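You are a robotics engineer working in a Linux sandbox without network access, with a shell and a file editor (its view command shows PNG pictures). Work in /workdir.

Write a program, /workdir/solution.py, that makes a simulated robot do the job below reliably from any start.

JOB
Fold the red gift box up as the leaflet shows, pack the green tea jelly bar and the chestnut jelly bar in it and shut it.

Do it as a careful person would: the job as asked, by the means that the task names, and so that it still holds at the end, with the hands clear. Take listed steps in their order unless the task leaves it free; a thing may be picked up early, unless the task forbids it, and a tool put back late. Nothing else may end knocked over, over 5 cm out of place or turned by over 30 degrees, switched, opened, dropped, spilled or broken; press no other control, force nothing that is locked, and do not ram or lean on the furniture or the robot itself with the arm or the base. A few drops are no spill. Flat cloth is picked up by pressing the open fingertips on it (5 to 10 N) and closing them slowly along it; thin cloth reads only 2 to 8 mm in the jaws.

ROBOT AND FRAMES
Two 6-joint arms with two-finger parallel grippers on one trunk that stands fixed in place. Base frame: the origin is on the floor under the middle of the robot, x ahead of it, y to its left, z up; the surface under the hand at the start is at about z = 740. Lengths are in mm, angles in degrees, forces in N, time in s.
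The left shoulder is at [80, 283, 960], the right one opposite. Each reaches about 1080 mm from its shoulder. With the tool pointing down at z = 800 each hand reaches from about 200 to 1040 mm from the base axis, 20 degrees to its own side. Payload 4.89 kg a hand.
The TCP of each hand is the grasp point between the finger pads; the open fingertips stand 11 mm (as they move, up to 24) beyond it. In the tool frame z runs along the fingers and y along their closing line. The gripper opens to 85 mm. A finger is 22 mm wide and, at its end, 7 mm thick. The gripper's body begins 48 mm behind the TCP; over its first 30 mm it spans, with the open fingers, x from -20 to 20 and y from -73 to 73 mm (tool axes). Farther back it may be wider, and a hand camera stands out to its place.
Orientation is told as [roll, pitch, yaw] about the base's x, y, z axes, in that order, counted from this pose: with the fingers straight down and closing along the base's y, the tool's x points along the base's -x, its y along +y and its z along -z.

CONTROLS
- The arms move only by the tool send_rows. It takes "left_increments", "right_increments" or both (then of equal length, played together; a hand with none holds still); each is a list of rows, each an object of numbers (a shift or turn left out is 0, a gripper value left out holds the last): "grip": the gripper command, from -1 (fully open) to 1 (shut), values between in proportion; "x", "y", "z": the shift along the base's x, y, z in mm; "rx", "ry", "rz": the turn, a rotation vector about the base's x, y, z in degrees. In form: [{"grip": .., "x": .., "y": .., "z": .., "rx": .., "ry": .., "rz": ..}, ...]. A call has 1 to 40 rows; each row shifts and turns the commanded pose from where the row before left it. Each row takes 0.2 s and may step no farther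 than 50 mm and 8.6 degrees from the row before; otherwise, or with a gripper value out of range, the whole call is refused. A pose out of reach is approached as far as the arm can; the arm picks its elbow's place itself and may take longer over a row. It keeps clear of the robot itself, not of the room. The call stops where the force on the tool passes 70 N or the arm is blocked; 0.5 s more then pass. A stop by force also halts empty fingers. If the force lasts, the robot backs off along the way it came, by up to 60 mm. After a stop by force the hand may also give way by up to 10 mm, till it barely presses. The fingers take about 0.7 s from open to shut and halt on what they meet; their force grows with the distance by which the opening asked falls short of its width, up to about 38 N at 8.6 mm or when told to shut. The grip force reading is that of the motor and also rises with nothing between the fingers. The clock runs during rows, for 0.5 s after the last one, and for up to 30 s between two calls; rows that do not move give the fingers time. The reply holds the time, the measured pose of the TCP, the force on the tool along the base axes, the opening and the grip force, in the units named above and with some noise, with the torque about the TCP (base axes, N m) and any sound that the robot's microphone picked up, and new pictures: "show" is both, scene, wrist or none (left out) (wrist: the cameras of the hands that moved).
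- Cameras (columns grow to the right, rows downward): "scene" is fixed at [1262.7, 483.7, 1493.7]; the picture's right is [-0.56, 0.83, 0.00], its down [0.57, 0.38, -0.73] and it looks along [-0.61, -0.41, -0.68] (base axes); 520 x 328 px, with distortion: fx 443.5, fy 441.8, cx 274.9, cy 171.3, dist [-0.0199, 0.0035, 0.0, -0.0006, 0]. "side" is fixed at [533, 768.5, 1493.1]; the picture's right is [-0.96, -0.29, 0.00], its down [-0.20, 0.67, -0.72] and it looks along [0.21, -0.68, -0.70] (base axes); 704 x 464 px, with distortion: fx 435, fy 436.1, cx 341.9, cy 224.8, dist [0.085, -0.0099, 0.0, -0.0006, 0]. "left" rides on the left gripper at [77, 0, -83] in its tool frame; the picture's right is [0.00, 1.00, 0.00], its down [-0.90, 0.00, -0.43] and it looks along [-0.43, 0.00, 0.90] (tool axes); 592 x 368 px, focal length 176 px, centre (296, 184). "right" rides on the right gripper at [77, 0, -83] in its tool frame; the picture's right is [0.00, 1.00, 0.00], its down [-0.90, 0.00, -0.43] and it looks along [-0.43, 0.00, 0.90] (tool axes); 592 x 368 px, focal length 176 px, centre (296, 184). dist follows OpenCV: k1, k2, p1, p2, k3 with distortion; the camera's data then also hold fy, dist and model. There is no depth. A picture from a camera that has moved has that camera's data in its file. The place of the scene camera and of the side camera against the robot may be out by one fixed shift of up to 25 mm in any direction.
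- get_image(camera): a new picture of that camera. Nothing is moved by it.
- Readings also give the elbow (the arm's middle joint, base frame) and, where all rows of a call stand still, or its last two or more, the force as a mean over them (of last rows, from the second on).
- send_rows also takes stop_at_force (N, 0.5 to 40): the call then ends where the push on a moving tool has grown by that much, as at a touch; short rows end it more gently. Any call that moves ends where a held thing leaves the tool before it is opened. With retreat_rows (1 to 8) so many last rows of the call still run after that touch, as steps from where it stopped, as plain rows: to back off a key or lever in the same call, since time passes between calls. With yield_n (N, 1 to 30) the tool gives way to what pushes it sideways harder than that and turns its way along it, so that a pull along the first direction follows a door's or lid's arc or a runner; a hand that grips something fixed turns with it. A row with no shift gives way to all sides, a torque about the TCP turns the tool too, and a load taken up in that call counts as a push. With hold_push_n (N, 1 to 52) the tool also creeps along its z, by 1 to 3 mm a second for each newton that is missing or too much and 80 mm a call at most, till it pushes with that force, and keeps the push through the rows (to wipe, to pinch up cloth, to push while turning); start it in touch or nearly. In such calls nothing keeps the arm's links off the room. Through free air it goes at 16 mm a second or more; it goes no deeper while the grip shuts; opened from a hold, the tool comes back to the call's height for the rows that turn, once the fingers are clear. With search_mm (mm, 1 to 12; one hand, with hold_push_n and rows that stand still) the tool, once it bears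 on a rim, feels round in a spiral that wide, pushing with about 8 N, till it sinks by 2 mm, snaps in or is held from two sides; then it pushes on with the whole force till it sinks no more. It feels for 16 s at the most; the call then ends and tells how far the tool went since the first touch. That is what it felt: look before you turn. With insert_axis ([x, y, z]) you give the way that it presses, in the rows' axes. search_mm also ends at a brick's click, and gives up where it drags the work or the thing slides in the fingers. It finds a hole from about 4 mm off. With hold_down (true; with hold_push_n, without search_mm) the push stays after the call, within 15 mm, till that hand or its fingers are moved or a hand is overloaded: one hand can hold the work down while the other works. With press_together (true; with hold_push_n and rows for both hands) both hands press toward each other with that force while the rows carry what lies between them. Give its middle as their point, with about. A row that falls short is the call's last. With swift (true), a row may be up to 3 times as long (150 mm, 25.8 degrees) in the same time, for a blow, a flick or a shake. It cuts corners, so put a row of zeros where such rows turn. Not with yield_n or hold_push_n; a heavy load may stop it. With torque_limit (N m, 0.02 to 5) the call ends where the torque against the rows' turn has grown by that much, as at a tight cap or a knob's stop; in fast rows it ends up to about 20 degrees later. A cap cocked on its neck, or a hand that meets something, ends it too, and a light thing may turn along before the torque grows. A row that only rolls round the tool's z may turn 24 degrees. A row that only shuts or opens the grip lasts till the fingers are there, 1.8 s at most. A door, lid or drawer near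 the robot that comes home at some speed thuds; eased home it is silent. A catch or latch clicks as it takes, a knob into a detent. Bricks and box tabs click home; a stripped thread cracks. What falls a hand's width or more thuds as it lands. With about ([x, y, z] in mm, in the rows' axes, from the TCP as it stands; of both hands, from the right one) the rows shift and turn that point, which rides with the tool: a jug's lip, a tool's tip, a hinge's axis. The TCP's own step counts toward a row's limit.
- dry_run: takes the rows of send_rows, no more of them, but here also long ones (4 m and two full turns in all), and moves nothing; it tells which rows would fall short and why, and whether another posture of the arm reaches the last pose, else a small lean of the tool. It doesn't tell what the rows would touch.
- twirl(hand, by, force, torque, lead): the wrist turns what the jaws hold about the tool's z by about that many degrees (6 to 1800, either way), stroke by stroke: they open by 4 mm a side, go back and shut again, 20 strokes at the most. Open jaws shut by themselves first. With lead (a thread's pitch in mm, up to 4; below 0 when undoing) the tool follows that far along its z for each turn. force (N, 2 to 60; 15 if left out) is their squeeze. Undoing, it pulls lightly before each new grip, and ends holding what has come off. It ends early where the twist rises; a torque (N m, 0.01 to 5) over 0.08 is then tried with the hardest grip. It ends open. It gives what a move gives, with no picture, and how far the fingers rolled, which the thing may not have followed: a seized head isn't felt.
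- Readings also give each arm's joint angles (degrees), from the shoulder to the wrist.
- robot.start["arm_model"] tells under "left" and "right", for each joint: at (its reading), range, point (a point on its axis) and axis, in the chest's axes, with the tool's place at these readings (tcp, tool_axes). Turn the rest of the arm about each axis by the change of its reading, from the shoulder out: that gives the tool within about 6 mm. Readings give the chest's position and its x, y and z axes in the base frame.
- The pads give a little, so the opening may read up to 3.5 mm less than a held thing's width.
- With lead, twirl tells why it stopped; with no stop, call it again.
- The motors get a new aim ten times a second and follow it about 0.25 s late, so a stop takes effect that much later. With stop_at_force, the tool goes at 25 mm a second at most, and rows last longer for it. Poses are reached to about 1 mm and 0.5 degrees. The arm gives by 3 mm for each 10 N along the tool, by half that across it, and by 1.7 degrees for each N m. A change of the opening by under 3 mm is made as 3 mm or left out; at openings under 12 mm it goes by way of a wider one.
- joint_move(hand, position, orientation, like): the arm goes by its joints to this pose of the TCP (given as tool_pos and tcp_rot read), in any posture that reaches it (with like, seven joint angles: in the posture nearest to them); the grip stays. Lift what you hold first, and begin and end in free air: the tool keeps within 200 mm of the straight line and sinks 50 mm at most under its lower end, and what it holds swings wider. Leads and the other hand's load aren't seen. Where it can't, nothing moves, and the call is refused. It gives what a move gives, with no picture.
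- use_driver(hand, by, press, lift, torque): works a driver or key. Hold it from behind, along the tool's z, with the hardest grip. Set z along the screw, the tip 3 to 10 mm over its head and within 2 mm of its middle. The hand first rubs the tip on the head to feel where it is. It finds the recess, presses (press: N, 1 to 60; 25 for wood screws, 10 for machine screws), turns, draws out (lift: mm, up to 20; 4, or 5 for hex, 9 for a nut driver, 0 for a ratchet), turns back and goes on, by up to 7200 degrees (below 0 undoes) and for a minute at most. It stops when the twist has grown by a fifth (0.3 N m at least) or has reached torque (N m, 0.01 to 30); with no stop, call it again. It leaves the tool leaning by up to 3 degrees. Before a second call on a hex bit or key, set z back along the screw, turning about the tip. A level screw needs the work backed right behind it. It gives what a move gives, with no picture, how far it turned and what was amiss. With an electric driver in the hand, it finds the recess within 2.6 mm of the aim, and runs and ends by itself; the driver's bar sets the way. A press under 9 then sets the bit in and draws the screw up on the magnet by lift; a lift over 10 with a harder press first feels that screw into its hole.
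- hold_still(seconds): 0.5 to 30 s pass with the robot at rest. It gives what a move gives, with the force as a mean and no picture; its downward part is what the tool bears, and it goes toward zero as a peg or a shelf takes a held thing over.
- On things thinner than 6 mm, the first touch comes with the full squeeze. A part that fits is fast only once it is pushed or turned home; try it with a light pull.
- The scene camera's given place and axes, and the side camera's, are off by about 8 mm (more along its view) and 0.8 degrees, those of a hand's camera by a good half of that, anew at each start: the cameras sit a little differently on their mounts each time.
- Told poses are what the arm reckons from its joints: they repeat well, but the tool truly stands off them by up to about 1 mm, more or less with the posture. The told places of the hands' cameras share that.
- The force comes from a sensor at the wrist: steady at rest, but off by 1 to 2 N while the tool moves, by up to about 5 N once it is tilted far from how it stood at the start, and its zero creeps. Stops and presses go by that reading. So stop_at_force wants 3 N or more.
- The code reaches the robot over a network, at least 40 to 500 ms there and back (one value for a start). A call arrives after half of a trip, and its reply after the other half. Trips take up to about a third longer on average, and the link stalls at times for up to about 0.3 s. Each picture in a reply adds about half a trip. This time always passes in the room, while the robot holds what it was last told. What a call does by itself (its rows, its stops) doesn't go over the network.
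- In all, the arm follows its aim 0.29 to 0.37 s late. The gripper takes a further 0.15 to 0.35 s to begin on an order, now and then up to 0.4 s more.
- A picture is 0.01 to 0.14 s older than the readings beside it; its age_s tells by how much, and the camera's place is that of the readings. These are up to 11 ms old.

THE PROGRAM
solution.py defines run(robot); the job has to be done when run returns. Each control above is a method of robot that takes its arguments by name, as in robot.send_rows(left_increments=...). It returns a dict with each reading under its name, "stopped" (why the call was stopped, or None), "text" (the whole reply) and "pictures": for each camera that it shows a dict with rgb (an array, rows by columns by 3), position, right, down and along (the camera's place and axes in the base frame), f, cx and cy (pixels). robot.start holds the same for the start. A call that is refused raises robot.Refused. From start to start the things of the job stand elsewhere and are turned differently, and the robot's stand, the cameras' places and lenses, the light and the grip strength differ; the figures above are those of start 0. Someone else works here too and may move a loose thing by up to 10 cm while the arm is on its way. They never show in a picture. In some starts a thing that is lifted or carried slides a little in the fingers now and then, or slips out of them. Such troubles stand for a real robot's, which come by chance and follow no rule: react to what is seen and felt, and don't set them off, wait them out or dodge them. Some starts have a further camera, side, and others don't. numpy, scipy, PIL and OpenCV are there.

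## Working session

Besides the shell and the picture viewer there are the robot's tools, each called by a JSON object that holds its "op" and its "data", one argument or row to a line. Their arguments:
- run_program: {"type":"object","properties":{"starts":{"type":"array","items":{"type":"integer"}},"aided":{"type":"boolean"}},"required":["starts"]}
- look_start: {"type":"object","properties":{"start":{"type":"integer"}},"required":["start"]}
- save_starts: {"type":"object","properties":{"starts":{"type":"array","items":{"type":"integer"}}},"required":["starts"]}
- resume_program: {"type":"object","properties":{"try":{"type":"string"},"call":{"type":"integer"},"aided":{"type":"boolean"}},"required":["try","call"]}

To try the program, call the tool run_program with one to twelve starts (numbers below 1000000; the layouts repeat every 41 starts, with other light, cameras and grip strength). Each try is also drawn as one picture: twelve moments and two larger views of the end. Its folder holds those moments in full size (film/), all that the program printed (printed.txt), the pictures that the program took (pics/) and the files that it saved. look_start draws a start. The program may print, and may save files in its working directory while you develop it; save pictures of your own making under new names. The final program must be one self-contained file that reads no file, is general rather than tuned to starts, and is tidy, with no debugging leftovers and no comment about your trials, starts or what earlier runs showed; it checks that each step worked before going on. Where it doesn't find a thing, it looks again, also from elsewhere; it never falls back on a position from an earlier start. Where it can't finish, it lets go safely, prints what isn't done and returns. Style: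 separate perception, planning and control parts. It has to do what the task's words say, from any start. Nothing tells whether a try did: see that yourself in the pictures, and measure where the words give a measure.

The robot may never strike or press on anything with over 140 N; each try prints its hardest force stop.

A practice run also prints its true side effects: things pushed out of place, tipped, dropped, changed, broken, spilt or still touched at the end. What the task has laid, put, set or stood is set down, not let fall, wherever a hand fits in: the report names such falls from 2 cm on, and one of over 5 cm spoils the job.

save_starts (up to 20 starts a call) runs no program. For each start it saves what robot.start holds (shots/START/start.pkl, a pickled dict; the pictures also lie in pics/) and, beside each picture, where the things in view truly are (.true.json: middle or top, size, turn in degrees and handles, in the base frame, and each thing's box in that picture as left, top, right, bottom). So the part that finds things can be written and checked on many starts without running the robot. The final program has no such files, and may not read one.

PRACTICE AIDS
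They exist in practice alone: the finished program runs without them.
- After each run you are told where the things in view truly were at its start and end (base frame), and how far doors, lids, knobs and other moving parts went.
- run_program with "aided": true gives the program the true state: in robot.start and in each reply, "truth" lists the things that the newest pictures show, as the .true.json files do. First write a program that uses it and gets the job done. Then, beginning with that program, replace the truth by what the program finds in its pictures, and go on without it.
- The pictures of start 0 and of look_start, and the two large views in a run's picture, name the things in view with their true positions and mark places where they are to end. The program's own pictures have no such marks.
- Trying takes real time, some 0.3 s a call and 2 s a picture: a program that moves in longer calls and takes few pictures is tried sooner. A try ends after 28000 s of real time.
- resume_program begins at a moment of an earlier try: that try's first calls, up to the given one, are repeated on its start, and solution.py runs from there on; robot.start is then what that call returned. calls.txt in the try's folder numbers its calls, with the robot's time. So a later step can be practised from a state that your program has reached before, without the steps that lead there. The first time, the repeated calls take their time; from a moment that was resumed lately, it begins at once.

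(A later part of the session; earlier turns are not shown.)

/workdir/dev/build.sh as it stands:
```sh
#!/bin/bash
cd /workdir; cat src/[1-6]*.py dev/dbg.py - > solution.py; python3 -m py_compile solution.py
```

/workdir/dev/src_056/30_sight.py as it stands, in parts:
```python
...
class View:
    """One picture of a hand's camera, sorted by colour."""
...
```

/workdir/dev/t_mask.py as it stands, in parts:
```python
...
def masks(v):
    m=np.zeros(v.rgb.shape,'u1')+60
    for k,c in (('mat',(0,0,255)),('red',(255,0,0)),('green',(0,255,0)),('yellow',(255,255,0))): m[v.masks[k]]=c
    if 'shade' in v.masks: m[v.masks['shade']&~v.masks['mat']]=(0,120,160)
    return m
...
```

```bash
cd /workdir; sed -n 300,570p src/60_job.py; cat src/70_run.py; cat dev/t_one.py
```

```text
        hands.move(hand, [(pose[0] - 5 * UP, pose[1])], step=2, stop_at_force=3, restarts=0)
        hands.move(hand, [(*hands.aim[hand], 58)], rest=3)
        hands.shift(hand, 110 * UP, step=25, exact=False)

    def park(self, side, place):
        if self.within_grasp(side):
            bar = self.pick(side)
            self.carry(HAND[side], [bar_pose(bar, 12), bar_pose(place, 12)], place)

    def packed(self, side):
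        """Tells whether a bar lies flat on the box's floor, clear of the flap and the wings."""
        corners = self.box.from_base(self.bars[side].to_base(bar_parts()[0]))
        return (side not in self.askew and (side * corners[:, 0]).min() > 0
                and np.all(np.abs(corners[:, :2] - (0, 2)) < (80, 57)))

    def look_inside(self, sides):
        self.look()
        slot = bar_slot(self.box, sides[-1])
        self.hands.move(HAND[sides[-1]], [bar_pose(slot, 190, 85)])
        views = self.view_from({sides[-1]: bar_pose(slot, 130, 85)})
        for side in sides:
            self.find_bar(side, views)

    def pack(self, *sides):
        """Packs the last of these bars and sees to it that all of them lie in the box."""
        fallen = set()

        def amiss():
            return [side for side in sides if side in fallen or not self.packed(side)]

        def action():
            side = amiss()[0]
            self.look()
            if self.within_grasp(side):
                bar = self.pick(side)
                fallen.add(side)            # unless it is set down
                self.carry(HAND[side], carry_path(bar, self.box, side), bar_slot(self.box, side))
                fallen.discard(side)

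        try:
            self.until(lambda: not amiss(), action, lambda: self.look_inside(sides), tries=9)
        except Failed:
            if not all(map(self.packed, sides)):
                raise

    # ---- folding

    def hold(self, side, spot, place, lean=(0.36, 0)):
        """One hand presses the box down at a spot and slides it to its place; the other takes a last look."""
        hands, hand = self.hands, HAND[side]
        axes, spot = tool_axes(side * RIGHT, vec(side * lean[0], lean[1], 1)), vec(*spot, 0)
        hands.move(hand, [self.box.pose(spot + z * UP, axes, TIP, 0) for z in (140, 75)], rest=1)
        self.look([-side])
        hands.move(hand, [self.box.pose(spot + z * UP, axes, TIP) for z in (75, 13)])
        if not hands.touch(hand, -16 * UP, 4):
            raise Failed("the fingers met no card")
        way = self.slide(hand, place)
        hands.press(hand, 24)
        self.look([-side])
        if np.linalg.norm((self.box.from_base(hands.point(hand, TIP)) - spot)[:2]) > 12 + 0.5 * way:
            raise Failed("the box is not held where it should be")

    def slide(self, hand, place):
        """Slides the box to a place with the fingertips that touch it; tells how far that is."""
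        hands, way = self.hands, (place.origin - self.box.origin) * (1, 1, 0)
        length = np.linalg.norm(way)
        if length > 6:
            hands.push(hand, -UP, 14, rest=4)
            here, axes = hands.aim[hand]
            there = here + 1.25 * way       # the fingertips slip a little
            hands.move(hand, [(there + 1.5 * way / length, axes)] * 2 + [(there, axes)], step=15)
            self.box = Frame(self.box.origin + way, self.box.yaw)
        return length

    def let_go(self, side):
        self.hands.shift(HAND[side], 125 * UP)

    def flick(self, hand, panel, top=40):
        """Feels for the table and the panel's edge, then lifts the edge."""
        hands = self.hands

        def fingertip():
            return self.box.from_base(hands.point(hand, panel.lead)) - panel.edge

        def resistance():
            return (hands.force(hand) - free) @ self.box.axes @ panel.out

        hands.move(hand, [panel.at(5, panel.clear), panel.at(5, 7)], settle=True)
        free = hands.force(hand)
        on_table = hands.move(hand, [panel.at(5, -4)], step=2, stop_at_force=3)
        panel.edge[2] += fingertip()[2]     # lower than the card, where that stands out over the table's edge
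        sink = 1.5 if on_table else 0
        for _ in range(2 * TRIES):
            for reach in (4, 7, 10):
                hands.move(hand, [panel.at(5, -sink)] * (reach == 4) + [panel.at(-reach, -sink)], step=4, rest=1)
                if resistance() > 7:
                    break
            else:
                raise Failed("the fingers met no edge")
            panel.edge += (fingertip() @ panel.out + 0.6) * panel.out
            hands.move(hand, panel.flick(top))
            lifted = resistance() > 1.5
            hands.move(hand, [panel.at(8, panel.depth * sin(top)), panel.at(8, 6)], settle=True)
            if lifted:
                return
        raise Failed("the edge did not come up")

    def raise_panel(self, side, name, panel, peak):
        if self.folds.get(name, 0) < 10:
            self.flick(HAND[side], panel)
        else:
            self.hands.move(HAND[side], [panel.at(8, panel.clear), panel.at(8, 6)], settle=True)
        self.hands.move(HAND[side], panel.fold(peak))
        self.let_go(-side)

    def fold_side(self, side):
        name = HAND[side] + " side"

        def action():
            self.hold(-side, (-side * 25, 0), self.places.tray)
            self.raise_panel(side, name, Panel(self.box, (side * 143, 0), side * RIGHT, 52), 180)
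        self.fold(action, {name: (75, 86, 100)}, {f"{HAND[side]} {end} ear": -38 for end in ("front", "back")})

    def fold_ears(self, side):
        ears = {1: HAND[side] + " back ear", -1: HAND[side] + " front ear"}

        def action():
            self.hold(-side, (-side * 25, 0), self.box)
            for end, name in ears.items():
                if self.folds[name] < 80:
                    self.hands.move(HAND[side], ear_path(self.box, side, end, 86))
            self.let_go(-side)
        self.fold(action, {name: (80, 92, 106) for name in ears.values()}, {HAND[side] + " side": 86})

    def fold_front(self):
        hands = self.hands

        def action():
            self.hold(-1, (0, 45), self.places.tray, lean=(0.3, 0.27))
            wall, top, inner = (self.folds.get(name, 0) for name in ("front wall", "wall top", "inner wall"))
            panel = Panel(self.box, (0, -172), -BACK, 53)
            hands.move("right", [self.box.pose((70, -160, 110), panel.axes, TIP)])
            if wall + top + inner < 10:
                self.flick("right", panel, top=50)
                self.box = Frame(self.box.to_base((0, panel.edge[1] + 172, 0)), self.box.yaw)
            box = self.box
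            if wall + top + inner < 115:
                hands.move("right", [panel.at(8, 6)] + front_path(box))
                hands.move("right", straddle_path(box, [(-73, -28, 52)]), step=6)
            else:
                hands.move("right", creased_front_path(box, wall), step=25)
            hands.move("right", straddle_path(box, [(-65.5, -27, 45), (-65.5, -35, 35)]), step=6)
            here, axes = hands.aim["left"]
            hands.move("left", [(here + 95 * UP, axes), ridge_pose(box, 125, -100)], settle=True)
            hands.move("right", straddle_path(box, [(-65.5, -44, 28), (-65.5, -52, 23), (-65.5, -58, 21)]), step=6)
            hands.move("left", [ridge_pose(box, 75), ridge_pose(box, 61)], settle=True)
            self.lock_tabs(box)
            hands.move("left", [ridge_pose(box, 75), ridge_pose(box, 140, -120)])
            hands.move("right", straddle_path(box, [(-75, -45, 21), (-75, -45, 21), (-75, -45, 120)]))

        self.fold(action, {"front wall": (84, 90, 96), "wall top": (60, 87, 115), "inner wall": (70, 92, 120)},
                  {f"{hand} side": 89 for hand in HAND.values()}, {"front wall": 51, "wall top": 38, "inner wall": 72})
        self.folds.update({f"{hand} front ear": 90 for hand in HAND.values()})

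    def lock_tabs(self, box):
        """Presses the wall down while the jaws narrow it, till the tabs click into the floor."""
        hands, heard = self.hands, self.hands.clicks
        for loose, tight in ((7.5, 4.4), (6.0, 2.5), (9.0, 5.5)):
            for gap, heights in ((loose, (50, 47, 45)), (tight, (44, 42, 40))):
                hands.move("right", [(*hands.aim["right"], gap)], rest=2)
                for height in heights:
                    hands.move("left", [ridge_pose(box, height)], step=4, rest=1)
                    if hands.clicks >= heard + 2:
                        return
                    if hands.force("left")[2] > 32:
                        break
            hands.move("left", [ridge_pose(box, 60)], step=6)
            hands.move("right", [(*hands.aim["right"], 14)], rest=2)

    def fold_wing(self, side):
        name = HAND[side] + " wing"

        def action():
            self.hold(-side, (-side * 25, 180), self.places.lid)
            self.raise_panel(side, name, Panel(self.box, (side * 133.5, 194), side * RIGHT, 46), 180)
        self.fold(action, {name: (80, 92, 105)})

    def fold_flap(self):
        def action():
            self.hold(-1, (-25, 180), self.places.lid)
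            panel = Panel(self.box, (20, 283.5), BACK, 44.8)
            self.hands.move("right", [self.box.pose((110, 265, 105), panel.axes, TIP)])
            self.raise_panel(1, "flap", panel, 120)
            self.hands.shift("right", self.box.axes @ vec(100, -30, 60))
        self.fold(action, {"flap": (45, 62, 90)})

    def fold_back(self):
        hands = self.hands

        def action():
            self.hold(-1, (-25, 0), self.places.lid, lean=(0.36, -0.2))
            box, start = self.box, self.folds.get("back wall", 0)
            hands.move("right", [wing_pose(box, start, 26, 110), wing_pose(box, start, 26, 50)], settle=True)
            hands.move("right", [wing_pose(box, start, gap) for gap in (26, 12, 0)], step=20, rest=3)
            hands.move("right", [wing_pose(box, wall, 0) for wall in (*np.arange(start, 90, 5), *range(90, 44, -5))]
                       + [wing_pose(box, 45, 24)] * 4 + [wing_pose(box, 45, 24, 70)], settle=True)
            hands.shift("right", box.axes @ vec(60, -40, 30))
            self.slide("left", self.places.shut)
            self.let_go(-1)
        self.fold(action, {"back wall": (22, 35, 75)}, {"lid": 0})

    def square_up(self):
        """Spreads the sides from inside with both hands and, holding the box so, slides it back to its place."""
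        hands, box, place = self.hands, self.box, self.places.shut
        hands.move_both(spread_paths([box], (75, 150), (62, 38)), settle=True)
        hands.move_both(spread_paths([box], (84, 38)), step=2, stop_at_force=4)
        width = np.linalg.norm(hands.point("left", TIP) - hands.point("right", TIP))
        frames = [Frame(box.origin + share * (place.origin - box.origin), box.yaw + share * wrap(place.yaw - box.yaw))
                  for share in np.linspace(0, 1, 9)]
        hands.move_both(spread_paths(frames, (width / 2 + 1, 38)), step=15)
        hands.move_both(spread_paths([place], (62, 38), (75, 150)))
        self.box = place
        self.look()

    def tip_lid_over(self):
        """Stands the back wall up and tips the lid over; lets it back if a wing lands on a side that leans in."""
        hands, box = self.hands, self.box
        beside, over, slide_out = lid_paths(box, self.folds["back wall"], self.folds["lid"])
        hands.move_both({"right": beside, "left": [stop_pose(box, 25, 150), stop_pose(box, 15)]}, settle=True)
        hands.move("left", [stop_pose(box)], step=8)
        free = hands.force("right")
        hands.move("right", over, step=20, rest=1)
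        went_in = np.linalg.norm(hands.force("right") - free) < 6.5
        hands.move("right", slide_out if went_in else (beside + over)[::-1], step=20)
        hands.move("left", [stop_pose(box, 45, 35), stop_pose(box, 50, 160)])
        return went_in

    def tuck_flap_in(self):
        """The left hand bends the flap in behind the front wall while the right one presses the lid down."""
        hands, box = self.hands, self.box
        hands.move("left", [tuck_pose(box, 60, 50, off=45), tuck_pose(box, 60, 50, off=12)], settle=True)
        hands.move("left", [tuck_pose(box, 60, flap) for flap in range(50, 117, 11)])
        stages = [(62, 116, 30), (64, 116, 30), (67, 116, 30), (70, 116, 30), (73, 114, 24), (76, 108, 18)]
        hands.move_both({"right": [lid_pose(box, 90, stage[0]) for stage in stages],
                         "left": [tuck_pose(box, *stage) for stage in stages]})
        hands.move("left", [tuck_pose(box, 76, 108, 18, off=15), tuck_pose(box, 60, 50, off=50)])
        hands.move("right", [lid_pose(box, 90, lid) for lid in (80, 84, 88, 91)], step=3, rest=1, stop_at_force=8)
        hands.shift("right", 90 * UP, step=15)

    def shut(self):
        def action():
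            lies_open = self.folds["back wall"] < 65
            sprang_back = lies_open and self.folds["lid"] > 8
            if sprang_back:
                self.look_inside((-1, 1))
                self.pack(-1, 1)
            self.look()
            astray = (np.linalg.norm(self.box.origin - self.places.shut.origin) > 40
                      or abs(wrap(self.box.yaw - SQUARE)) > 15)
            if sprang_back or (lies_open and astray):
                self.square_up()
            if self.tip_lid_over():
                self.tuck_flap_in()

        self.fold(action, {"back wall": (84, 89, 95), "lid": (85, 91, 98), "flap": (75, 88, 105)},
                  sprung={"back wall": 48, "lid": 34, "flap": 48})
        self.overview()


def run(robot):
    job = Job(robot)
    steps = job.steps()
    for index, (what, step) in enumerate(steps):
        try:
            step()
        except (Failed, robot.Refused) as trouble:
            print(f"Could not {what}: {trouble}.")
            print("Not done:", "; ".join(name for name, _ in steps[index:]) + ".")
            try:
                job.back_off()
            except (Failed, robot.Refused) as trouble:
                print("The hands are not clear:", trouble)
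            return
    print("The box is folded, both bars are in it and the lid is shut.")
import sys; sys.argv=sys.argv[:1]+sys.argv[1:]
args=sys.argv[1:]; __name__='x'
exec(open('dev/t_bar.py').read())
def load(p):
    d=json.load(open(p[:-4]+'.json')); d['rgb']=np.array(Image.open(p).convert('RGB')); return View('left' if 'left' in p else 'right',d)
run,pic,colour=args[:3]; mid=vec(*map(float,args[3:5]))
e,d=state(run,1); v=load(f'runs/{run}/pics/{pic}.png')
r=e.bar([v],colour,mid,130,None,True); print('rough',r.origin,r.yaw)
f=e.refine([v],bar_parts,colour,r,{},play=1.); print(f and (f.origin,f.yaw), e.agreement)
im=v.rgb.astype(np.uint8).copy()
cv2.polylines(im,[cv2.convexHull(e._outlines(v,bar_parts(),f or r)[0].astype(np.int32))],True,(255,255,255))
m=np.stack([v.masks['red']|v.masks['yellow'],v.masks['green']|v.masks['yellow'],v.masks['mat']],-1)*255+v.masks['hand'][...,None]*~v.masks['red'][...,None]*90
Image.fromarray(np.hstack([im[40:340,146:446],np.clip(m,0,255).astype(np.uint8)[40:340,146:446]])).resize((1200,600)).save('/tmp/a.png')
```

```bash
cd /workdir; ls runs/060_start1004/pics | tr '\n' ' '; echo; ls runs/060_start1005/pics | tr '\n' ' '; cat runs/060_start1005/printed.txt; cat dev/t_bar.py dev/t_table.py; cat dev/mk.sh dev/mkt.sh; ls dev
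```

```text
000_left.json 000_left.png 000_right.json 000_right.png 000_scene.json 000_scene.png 000_side.json 000_side.png 003_left.json 003_left.png 004_right.json 004_right.png 007_left.json 007_left.png 008_right.json 008_right.png 011_left.json 011_left.png 012_right.json 012_right.png 020_left.json 020_left.png 021_right.json 021_right.png 025_left.json 025_left.png 027_left.json 027_left.png 042_right.json 042_right.png 044_right.json 044_right.png 054_left.json 054_left.png 055_right.json 055_right.png 057_left.json 057_left.png 058_right.json 058_right.png 067_left.json 067_left.png 068_right.json 068_right.png 071_left.json 071_left.png 072_right.json 072_right.png 081_left.json 081_left.png 082_right.json 082_right.png 085_left.json 085_left.png 086_right.json 086_right.png 095_left.json 095_left.png 096_right.json 096_right.png 100_left.json 100_left.png 106_left.json 106_left.png 110_left.json 110_left.png 111_right.json 111_right.png 114_left.json 114_left.png 118_left.json 118_left.png 119_right.json 119_right.png 122_left.json 122_left.png 126_left.json 126_left.png 127_right.json 127_right.png 
000_left.json 000_left.png 000_right.json 000_right.png 000_scene.json 000_scene.png 000_side.json 000_side.png 003_left.json 003_left.png 004_right.json 004_right.png 007_left.json 007_left.png 008_right.json 008_right.png 010_left.json 010_left.png 011_right.json 011_right.png 019_left.json 019_left.png 020_right.json 020_right.png 024_left.json 024_left.png 026_left.json 026_left.png 040_right.json 040_right.png 042_right.json 042_right.png 055_left.json 055_left.png 056_right.json 056_right.png 059_left.json 059_left.png 060_right.json 060_right.png 069_left.json 069_left.png 070_right.json 070_right.png 072_left.json 072_left.png 073_right.json 073_right.png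 082_left.json 082_left.png 083_right.json 083_right.png 086_left.json 086_left.png 087_right.json 087_right.png 095_left.json 095_left.png 096_right.json 096_right.png 100_left.json 100_left.png 106_left.json 106_left.png 121_left.json 121_left.png 122_right.json 122_right.png 125_right.json 125_right.png 134_right.json 134_right.png 145_left.json 145_left.png 146_right.json 146_right.png 149_left.json 149_left.png 155_left.json 155_left.png 166_left.json 166_left.png 167_right.json 167_right.png 170_right.json 170_right.png 175_right.json 175_right.png 186_left.json 186_left.png 187_right.json 187_right.png 190_right.json 190_right.png 195_right.json 195_right.png 247_left.json 247_left.png 248_right.json 248_right.png 251_left.json 251_left.png 258_left.json 258_left.png 268_left.json 268_left.png 269_right.json 269_right.png 272_right.json 272_right.png 280_right.json 280_right.png 290_left.json 290_left.png 291_right.json 291_right.png 294_right.json 294_right.png 299_right.json 299_right.png 311_left.json 311_left.png 312_right.json 312_right.png 315_right.json 315_right.png 321_right.json 321_right.png 331_left.json 331_left.png 332_right.json 332_right.png 334_left.json 334_left.png 335_right.json 335_right.png 338_left.json 338_left.png 340_left.json 340_left.png 351_left.json 351_left.png 352_right.json 352_right.png 355_left.json 355_left.png 357_left.json 357_left.png 358_right.json 358_right.png 360_left.json 360_left.png 361_right.json 361_right.png 364_right.json 364_right.png 366_right.json 366_right.png 377_left.json 377_left.png 378_right.json 378_right.png 381_right.json 381_right.png 383_left.json 383_left.png 384_right.json 384_right.png 398_left.json 398_left.png 399_right.json 399_right.png 401_left.json 401_left.png 402_right.json 402_right.png 416_left.json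 416_left.png 417_right.json 417_right.png 419_left.json 419_left.png 420_right.json 420_right.png 422_left.json 422_left.png 423_right.json 423_right.png 426_left.json 426_left.png 427_right.json 427_right.png 429_left.json 429_left.png 430_right.json 430_right.png 433_right.json 433_right.png 435_left.json 435_left.png 436_right.json 436_right.png 438_left.json 438_left.png 439_right.json 439_right.png 441_left.json 441_left.png 442_right.json 442_right.png 445_left.json 445_left.png 447_left.json 447_left.png 458_left.json 458_left.png 459_right.json 459_right.png 461_left.json 461_left.png 462_right.json 462_right.png 464_left.json 464_left.png 465_right.json 465_right.png 467_left.json 467_left.png 468_right.json 468_right.png 471_right.json 471_right.png 473_left.json 473_left.png 474_right.json 474_right.png 476_left.json 476_left.png 477_right.json 477_right.png 479_left.json 479_left.png 480_right.json 480_right.png 482_left.json 482_left.png 483_right.json 483_right.png 487_right.json 487_right.png 489_right.json 489_right.png 499_left.json 499_left.png 500_right.json 500_right.png 502_left.json 502_left.png 503_right.json 503_right.png 505_left.json 505_left.png 506_right.json 506_right.png 508_left.json 508_left.png 509_right.json 509_right.png 512_right.json 512_right.png 514_left.json 514_left.png 515_right.json 515_right.png 518_left.json 518_left.png 519_right.json 519_right.png 521_left.json 521_left.png 522_right.json 522_right.png 524_left.json 524_left.png 525_right.json 525_right.png 531_left.json 531_left.png 532_right.json 532_right.png 534_left.json 534_left.png 535_right.json 535_right.png 537_left.json 537_left.png 538_right.json 538_right.png 540_left.json 540_left.png 541_right.json 541_right.png 555_left.json 555_left.png 556_right.json 556_right.png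 Could not shut the lid: it did not work in several tries.
Not done: shut the lid.
import sys,pickle,glob,json,zlib,base64; from PIL import Image
exec(''.join(open(f).read() for f in sorted(glob.glob('src/[1-4]*.py'))))
np.set_printoptions(suppress=True,precision=1,linewidth=200)
def pics(run):
    out=[]
    for f in sorted(glob.glob(f'runs/{run}/pics/*_*.json')):
        if 'true' in f or 'scene' in f or 'side' in f: continue
        p=json.load(open(f)); p['rgb']=np.array(Image.open(f[:-4]+'png').convert('RGB')); p['name']=f; out.append(p)
    return out
def state(run,k):
    d=pickle.loads(zlib.decompress(base64.b64decode(open(f'runs/{run}/state{k}.txt').read().split()[1])))
    e=Eyes(d['height']); e.mounts=d['mounts']; return e,d
if __name__=='__main__':
    ims=[]
    for run in sys.argv[1:]:
        e,d=state(run,11); box=Frame(*d['box']); n=0
        for p in pics(run):
            if abs(p['position'][2]-981)<3 and np.linalg.norm(box.from_base(p['position'])[:2]-(0,-77))<60:
                hand='left' if 'left' in p['name'] else 'right'; v=View(hand,p); line=p['name']; im=p['rgb'].copy()
                for s,(nm,c) in BARS.items():
                    r=e.bar([v],c,bar_slot(box,s).origin,400,None,True); e.agreement=0
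                    if r:
                        f=e.refine([v],bar_parts,c,r,{},play=1.); line+=f" | {c} {box.from_base(r.origin)[:2]} {r.yaw} -> {box.from_base(f.origin)[:2] if f else None} a={e.agreement:.2f}"
                        cv2.polylines(im,[cv2.convexHull(e._outlines(v,bar_parts(),f or r)[0].astype(np.int32))],True,(255,255,255))
                print(line); n+=1
                m=np.stack([v.masks['red']|v.masks['yellow'],v.masks['green']|v.masks['yellow'],v.masks['mat']],-1)*255+v.masks['hand'][...,None]*~v.masks['red'][...,None]*90
                if n==2: ims.append(np.hstack([im[20:260,146:446],np.clip(m,0,255).astype(np.uint8)[20:260,146:446]]))
                if n==2: break
    Image.fromarray(np.vstack(ims)).resize((1200,480*len(ims))).save('/tmp/tb.png')
import sys,glob,json,os
from PIL import Image
exec(''.join(open(f).read() for f in sorted(glob.glob('src/[1-4]*.py'))))
np.set_printoptions(suppress=True,precision=0,linewidth=200)
def load(p):
    d=json.load(open(p[:-4]+'.json')); d['rgb']=np.array(Image.open(p).convert('RGB')); return View('left' if 'left' in p else 'right',d)
tiles=[]
for run in sys.argv[1:]:
    ps=[p for p in sorted(glob.glob(run+'/pics/*.png')) if not os.path.basename(p).startswith('000') and ('left' in p or 'right' in p)][:6]
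    vs=[load(p) for p in ps]; far=vs[:4]; e=Eyes(740.)
    b=e.search(far,box_parts({}),'red',(700,0),360,np.arange(-180,180,4)); b=e.calibrate(far,b); b=e.calibrate(vs,b); e.height=740.; b=e.calibrate(vs,b,True)
    t=e.table(far,b); P=Places(t,740.); fr=sweep(b,P.tray,t)
    print(run[5:],'near',t.near,'tray',P.tray.origin[:2],'lid',P.lid.origin[0],'shut',P.shut.origin[0],'end',sweep(P.tray,P.tray,t)[-1].origin[:2],'far',t.far(np.arange(-240,241,40)))
    im=np.dstack([(t.clearance>0)*200]*3).astype(np.uint8)
    for f,c in ((b,(255,0,0)),(P.tray,(0,160,0))):
        cv2.polylines(im,[((f.to_base(blank_rim())-t.corner)[:,1::-1]/CELL).astype(np.int32)],True,c)
    tiles.append(im[::-1,::-1][60:320])
while len(tiles)%4: tiles.append(tiles[0]*0)
Image.fromarray(np.vstack([np.hstack(tiles[i:i+4]) for i in range(0,len(tiles),4)])).save('/tmp/tables.png')
#!/bin/bash
# mk.sh [last]  |  mk.sh RUN first [last]
cd /workdir
if [ $# -ge 2 ]; then read n st < runs/$1/state$2.txt; echo "resume $1 at call $n"
printf 'def run(robot):\n    dev_run(robot,"%s",%s,%s,%s)\n' "$st" $2 ${3:-99} $n | dev/build.sh
else printf 'def run(robot):\n    dev_run(robot,last=%s)\n' ${1:-99} | dev/build.sh; fi
#!/bin/bash
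# mkt.sh RUN state < test source (defines test(job))
cd /workdir; read n st < runs/$1/state$2.txt; echo "resume $1 at call $n"
(cat -; printf '\ndef run(robot):\n    dev_run(robot,"%s",call=%s,test=test)\n' "$st" $n) | dev/build.sh
70_tray_aided_v1.py
70_tray_aided_v2.py
arm.py
build.sh
common.py
dbg.py
geo.py
handview.py
lib0.py
m1.png
m2.png
mk.sh
mkt.sh
mosaic.py
ortho.py
sheet.py
solution_055.py
src_046
src_048
src_051
src_056
sub.py
t_bar.py
t_close.py
t_looks.py
t_mask.py
t_one.py
t_perc.py
t_reach.py
t_reach2.py
t_size.py
t_table.py
```

```bash
cd /workdir; python3 -c "
from PIL import Image
import glob
fs=sorted(glob.glob('runs/060_start1004/pics/*.png'))[-9:]
print(fs)
W=Image.new('RGB',(592*3,368*3))
for i,f in enumerate(fs): W.paste(Image.open(f).convert('RGB'),((i%3)*592,(i//3)*368))
W.save('/tmp/a.png')"
```

```text
['runs/060_start1004/pics/106_left.png', 'runs/060_start1004/pics/110_left.png', 'runs/060_start1004/pics/111_right.png', 'runs/060_start1004/pics/114_left.png', 'runs/060_start1004/pics/118_left.png', 'runs/060_start1004/pics/119_right.png', 'runs/060_start1004/pics/122_left.png', 'runs/060_start1004/pics/126_left.png', 'runs/060_start1004/pics/127_right.png']
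```

View /tmp/a.png

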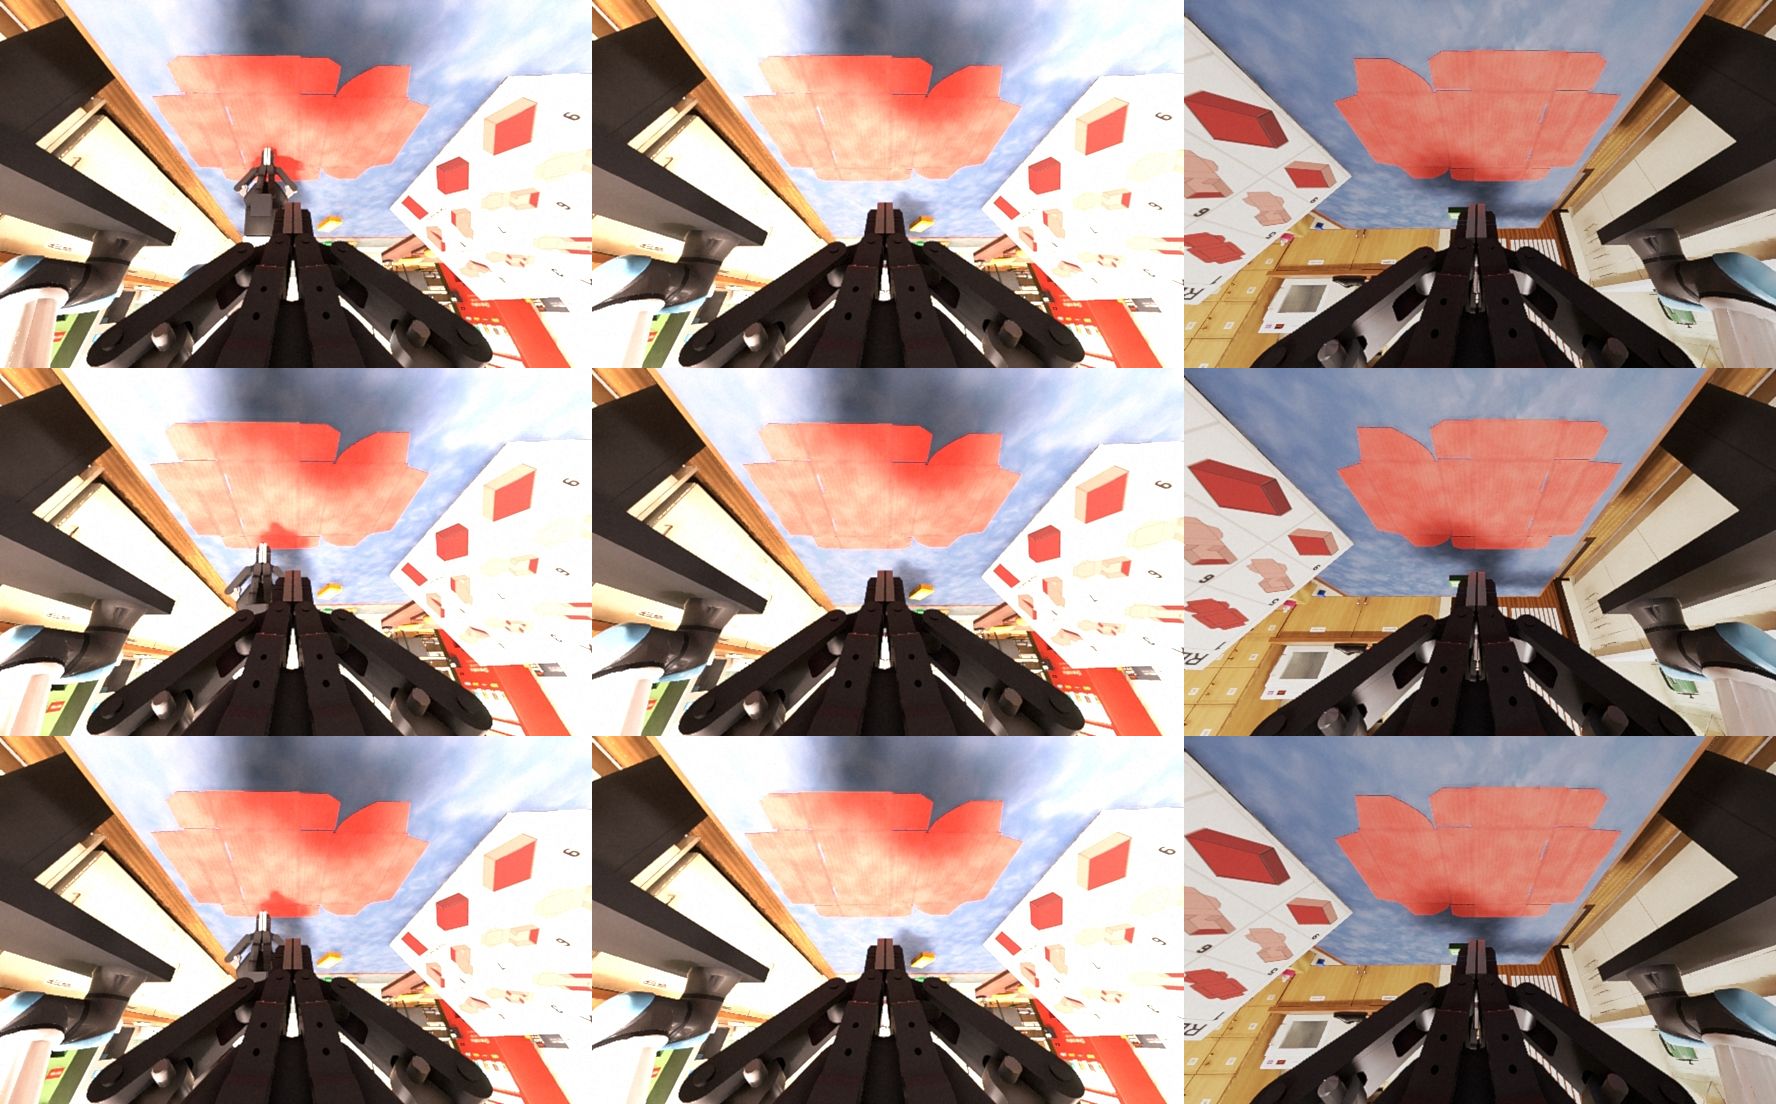

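```bash
cd /workdir; cat > dev/t_m.py <<'E'
import sys,glob,json,os
from PIL import Image
exec(''.join(open(f).read() for f in sorted(glob.glob('src/[1-4]*.py'))))
np.set_printoptions(suppress=True,precision=2,linewidth=200)
def load(p):
    d=json.load(open(p[:-4]+'.json')); d['rgb']=np.array(Image.open(p).convert('RGB')); return View('left' if 'left' in os.path.basename(p) else 'right',d)
def show(ps,out='/tmp/a.png',cols=1):
    rows=[]
    for p in ps:
        v=load(p)
        m=np.stack([v.masks['red']|v.masks['yellow'],v.masks['green']|v.masks['yellow'],v.masks['mat']],-1)*255+v.masks['hand'][...,None]*~v.masks['red'][...,None]*90
        rows.append(np.hstack([v.rgb.astype(np.uint8),np.clip(m,0,255).astype(np.uint8)]))
    Image.fromarray(np.vstack(rows)).save(out)
if __name__=='__main__': show(sys.argv[1:])
E
python3 dev/t_m.py runs/060_start1004/pics/{114_left,003_left,020_left}.png
python3 -c "
from PIL import Image; import numpy as np
a=np.array(Image.open('runs/060_start1004/pics/114_left.png').convert('RGB'))
for p in [(190,120),(230,150),(300,140),(400,110),(380,150),(320,90),(200,70),(140,60),(440,40),(200,200),(400,190),(520,200),(100,150)]: print(p,a[p[1]-2:p[1]+3,p[0]-2:p[0]+3].reshape(-1,3).mean(0))"
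```

```text
(190, 120) [253.52 219.04 185.2 ]
(230, 150) [253.96 198.92 167.36]
(300, 140) [253.24 219.88 186.12]
(400, 110) [253.96 187.76 159.08]
(380, 150) [253.72 196.48 166.08]
(320, 90) [248.68  96.4   83.68]
(200, 70) [253.48 195.68 164.  ]
(140, 60) [254.12 254.52 254.68]
(440, 40) [216.96 223.48 254.4 ]
(200, 200) [253.44 205.44 117.68]
(400, 190) [182.4  191.48 228.6 ]
(520, 200) [254.56 254.32 234.68]
(100, 150) [254.28 254.2  254.24]
```

View /tmp/a.png

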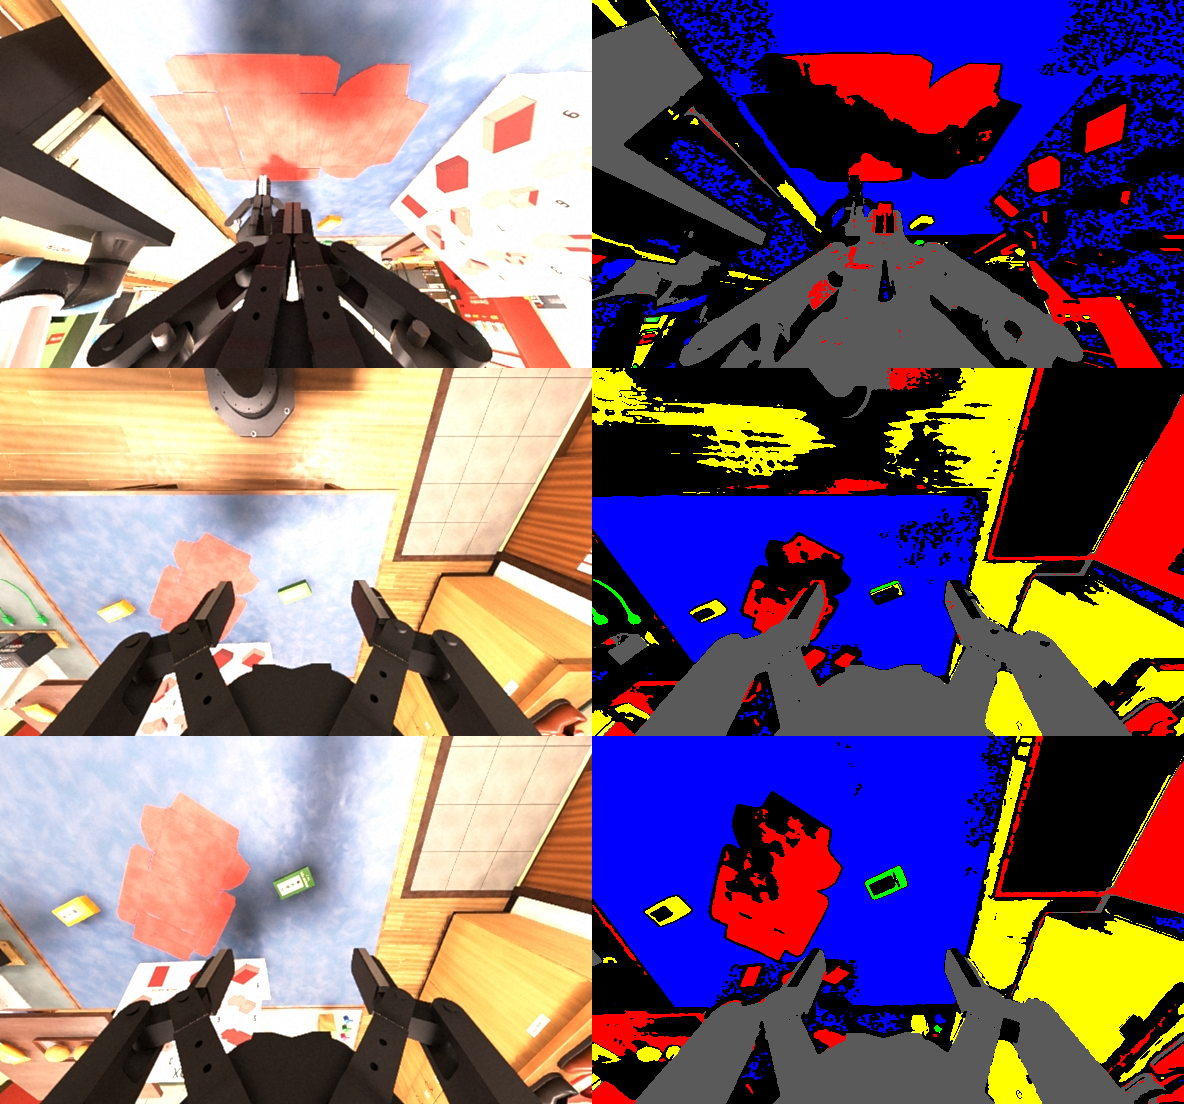

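```bash
cd /workdir; python3 -c "
from PIL import Image,ImageDraw
import glob
fs=['186_left','187_right','195_right','247_left','248_right','268_left','331_left','357_left','383_left','401_left','416_left','422_left','458_left','499_left','555_left','556_right']
W=Image.new('RGB',(440*4,300*4))
for i,f in enumerate(fs):
    im=Image.open('runs/060_start1005/pics/'+f+'.png').convert('RGB').crop((126,0,466,232)).resize((440,300)); ImageDraw.Draw(im).text((5,5),f,fill=(255,255,0)); W.paste(im,((i%4)*440,(i//4)*300))
W.save('/tmp/a.png')"; sed -n 150,215p runs/060_start1005/calls.txt | tr '\n' ';'
```

```text
150 288.5 s send_rows;151 289.8 s send_rows;152 293.9 s send_rows;153 294.0 s get_image;154 294.2 s get_image;155 296.7 s send_rows;156 298.1 s send_rows;157 298.1 s get_image;158 299.6 s send_rows;159 301.4 s send_rows;160 303.1 s send_rows;161 304.4 s send_rows;162 304.5 s get_image;163 307.8 s send_rows;164 309.7 s send_rows;165 311.5 s send_rows;166 313.2 s send_rows;167 315.5 s send_rows;168 317.0 s send_rows;169 325.5 s send_rows;170 326.8 s send_rows;171 328.5 s send_rows;172 329.4 s send_rows;173 333.2 s send_rows;174 335.6 s send_rows;175 337.2 s send_rows;176 338.6 s send_rows;177 340.1 s send_rows;178 341.1 s send_rows;179 342.2 s send_rows;180 343.6 s send_rows;181 344.7 s send_rows;182 345.8 s send_rows;183 346.9 s send_rows;184 348.4 s send_rows;185 350.5 s send_rows;186 352.2 s send_rows;187 353.7 s send_rows;188 354.9 s send_rows;189 356.0 s send_rows;190 357.3 s send_rows;191 358.4 s send_rows;192 359.5 s send_rows;193 360.6 s send_rows;194 362.1 s send_rows;195 363.8 s send_rows;196 365.5 s send_rows;197 367.0 s send_rows;198 368.1 s send_rows;199 369.2 s send_rows;200 370.5 s send_rows;201 371.6 s send_rows;202 372.7 s send_rows;203 373.8 s send_rows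;204 375.3 s send_rows;205 376.8 s send_rows;206 378.3 s send_rows;207 380.6 s send_rows;208 383.9 s send_rows;209 384.0 s get_image;210 384.1 s get_image;211 387.3 s send_rows;212 388.6 s send_rows;213 388.6 s get_image;214 390.1 s send_rows;215 391.9 s send_rows;
```

View /tmp/a.png

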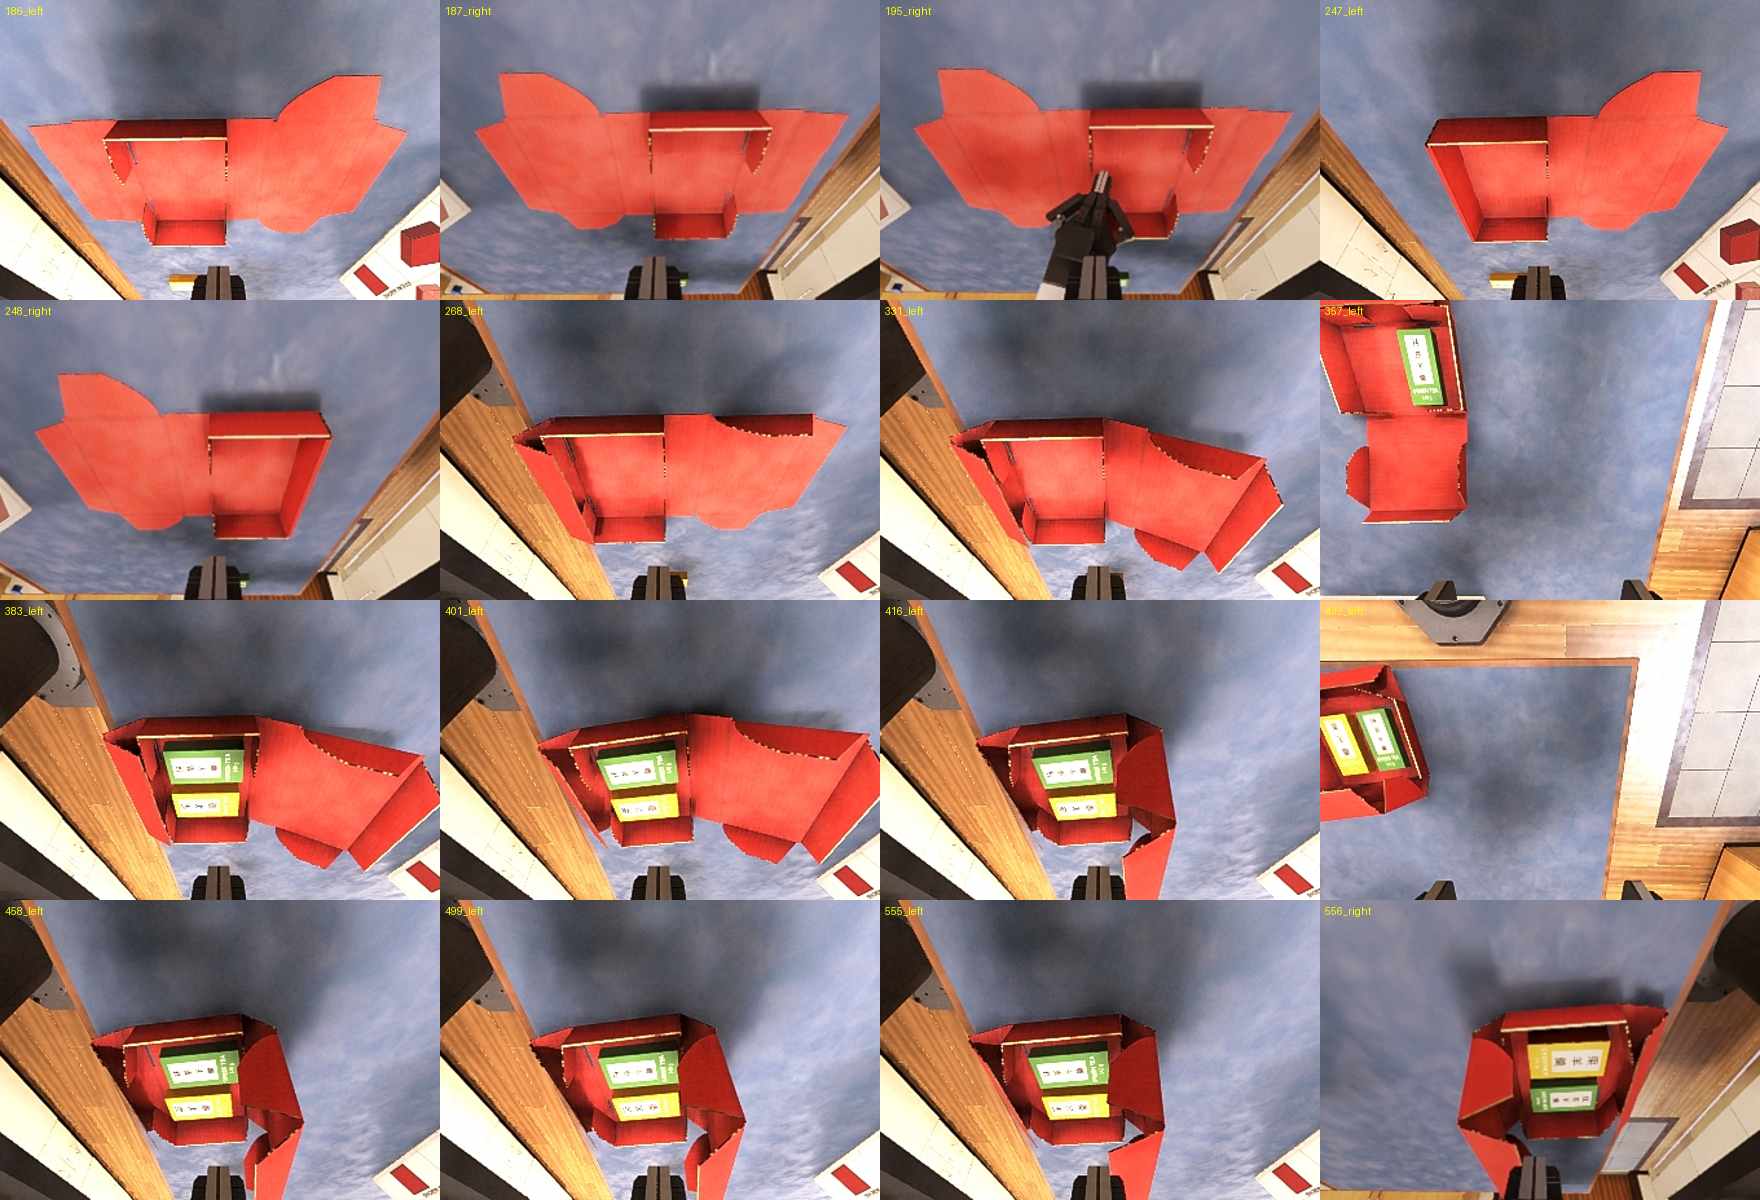

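```bash
cd /workdir; python3 -c "
from PIL import Image,ImageDraw
import glob
fs=['186_left','187_right','195_right','247_left','248_right','251_left','258_left','268_left','269_right']
W=Image.new('RGB',(600*3,500*3))
for i,f in enumerate(fs):
    x=160 if 'left' in f else 250
    im=Image.open('runs/060_start1005/pics/'+f+'.png').convert('RGB').crop((x,60,x+180,210)).resize((600,500),Image.LANCZOS); ImageDraw.Draw(im).text((5,5),f,fill=(255,255,0)); W.paste(im,((i%3)*600,(i//3)*500))
W.save('/tmp/a.png')"; ls runs/060_start1005/ runs/060_start1005/film; for r in runs/059_start*; do echo $r $(grep -c click $r/log.txt); done; grep -n -B22 -A3 click runs/059_start15/log.txt | grep -v get_image | cut -c1-260 | head -60
```

```text
runs/060_start1005/:
calls.txt
film
film.png
pics
printed.txt
solution.py

runs/060_start1005/film:
00_0s.png
01_40s.png
02_65s.png
03_105s.png
04_153s.png
05_211s.png
06_278s.png
07_384s.png
08_531s.png
09_697s.png
10_776s.png
11_884s.png
runs/059_start15 1
runs/059_start28 1
runs/059_start29 1
runs/059_start30 1
runs/059_start33 1
runs/059_start34 1
runs/059_start36 1
runs/059_start37 1
runs/059_start38 1
runs/059_start39 1
189-144 t=275.0 l[5] [611.8, 5.8, 766.5] F[-4.4, 0.6, 23.1] g0.0/20.0 (r F[-0.6, 0.4, 0.0]) 
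190-145 t=276.3 (l F[-4.3, 0.3, 23.2]) r[3] [615.6, -123.2, 976.4] F[-1.2, 0.4, -0.3] g0.0/24.4 
192-  look146 [560.8  -0.1] -91.1 a=0.98 err[-0.2  0.9] -0.1 
193-147 t=279.6 (l F[-3.7, 0.3, 22.7]) r[12] [399.0, -66.7, 874.4] F[0.6, 0.0, -0.2] g0.0/24.5 
194-148 t=281.6 (l F[-3.8, 0.4, 22.9]) r[6] [372.9, 3.8, 771.4] F[0.5, -0.1, -0.1] g0.0/23.6 
195-149 t=283.4 (l F[-3.6, 0.2, 22.8]) r[6] [372.0, 3.6, 763.7] F[0.1, -0.2, -0.2] g0.0/24.1 stopped in row 6 (right hand): F
196-150 t=285.1 (l F[-3.3, 0.5, 24.4]) r[5] [379.8, 3.4, 763.6] F[-9.0, -1.1, 6.2] g0.0/20.0 
197-151 t=287.5 (l F[1.0, 0.4, 23.1]) r[8] [400.6, 2.6, 804.6] F[-3.7, -0.5, 1.3] g0.0/20.3 
198-152 t=289.0 (l F[-0.1, -1.5, 23.2]) r[4] [371.7, 3.2, 769.5] F[0.3, -0.4, 0.0] g0.0/24.7 
199-153 t=297.5 (l F[0.2, -1.2, 23.6]) r[39] [510.5, -39.1, 824.1] F[0.7, 0.8, 0.9] g46.4/0.1 
200-154 t=298.8 (l F[0.0, -1.3, 23.1]) r[3] [511.4, -38.9, 815.1] F[0.5, -0.2, 2.6] g46.4/0.8 
201-155 t=300.7 (l F[0.2, -1.1, 23.2]) r[6] [511.7, -38.8, 800.8] F[0.4, -0.5, 4.4] g30.8/0.2 
202-156 t=304.6 l[16] [508.4, 104.4, 885.2] F[0.5, -1.4, 0.6] g0.0/22.4 (r F[0.6, -0.1, 1.7]) 
203-157 t=307.6 (l F[0.3, -1.5, 0.8]) r[8] [500.9, -38.3, 789.1] F[0.8, -0.7, 8.9] g9.6/5.7 
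204-158 t=309.3 l[5] [507.1, 60.2, 825.6] F[0.1, -1.3, 1.5] g0.0/22.8 (r F[-0.5, 0.2, 2.5]) 
205-159 t=310.6 (l F[0.2, -1.4, 1.5]) r[3] [499.9, -38.8, 785.6] F[-0.8, 0.1, 2.1] g8.5/2.5 
206-160 t=312.1 l[4] [507.0, 60.4, 818.2] F[-1.4, -0.7, 11.0] g0.0/22.8 (r F[-0.4, -0.9, 1.4]) 
207-161 t=313.2 l[2] [507.6, 60.3, 816.8] F[-1.2, -0.5, 15.7] g0.0/22.6 (r F[0.2, -0.6, 0.1]) 
208-162 t=314.3 l[2] [507.6, 60.7, 816.1] F[-0.9, -2.5, 17.4] g0.0/22.2 (r F[-0.1, -0.8, 0.1]) 
209-163 t=315.8 (l F[-0.1, -0.8, 18.7]) r[3] [499.3, -38.9, 785.1] F[-0.2, -0.3, -0.5] g6.4/7.0 
210-164 t=316.9 l[2] [507.9, 60.7, 815.6] F[-0.4, -0.4, 19.9] g0.0/22.4 (r F[0.2, -0.2, -0.4]) 
211:165 t=318.0 l[2] [508.4, 60.5, 814.8] F[-0.7, -0.1, 21.8] g0.0/22.3 (r F[0.5, -0.8, 0.1]) heard: click, click
212-166 t=319.5 l[4] [508.3, 125.7, 904.4] F[0.6, -1.9, 0.5] g0.0/22.9 (r F[0.5, -0.3, -0.6]) 
213-167 t=321.8 (l F[1.0, -1.8, 0.7]) r[8] [502.1, -39.2, 883.3] F[0.3, -0.5, -0.6] g30.0/0.1 
214-168 t=325.1 l[13] [617.0, 121.2, 975.7] F[-0.4, -1.6, 0.9] g0.0/22.3 r[13] [617.6, -122.8, 976.3] F[-1.3, 0.1, -0.4] g0.0/23.5 
```

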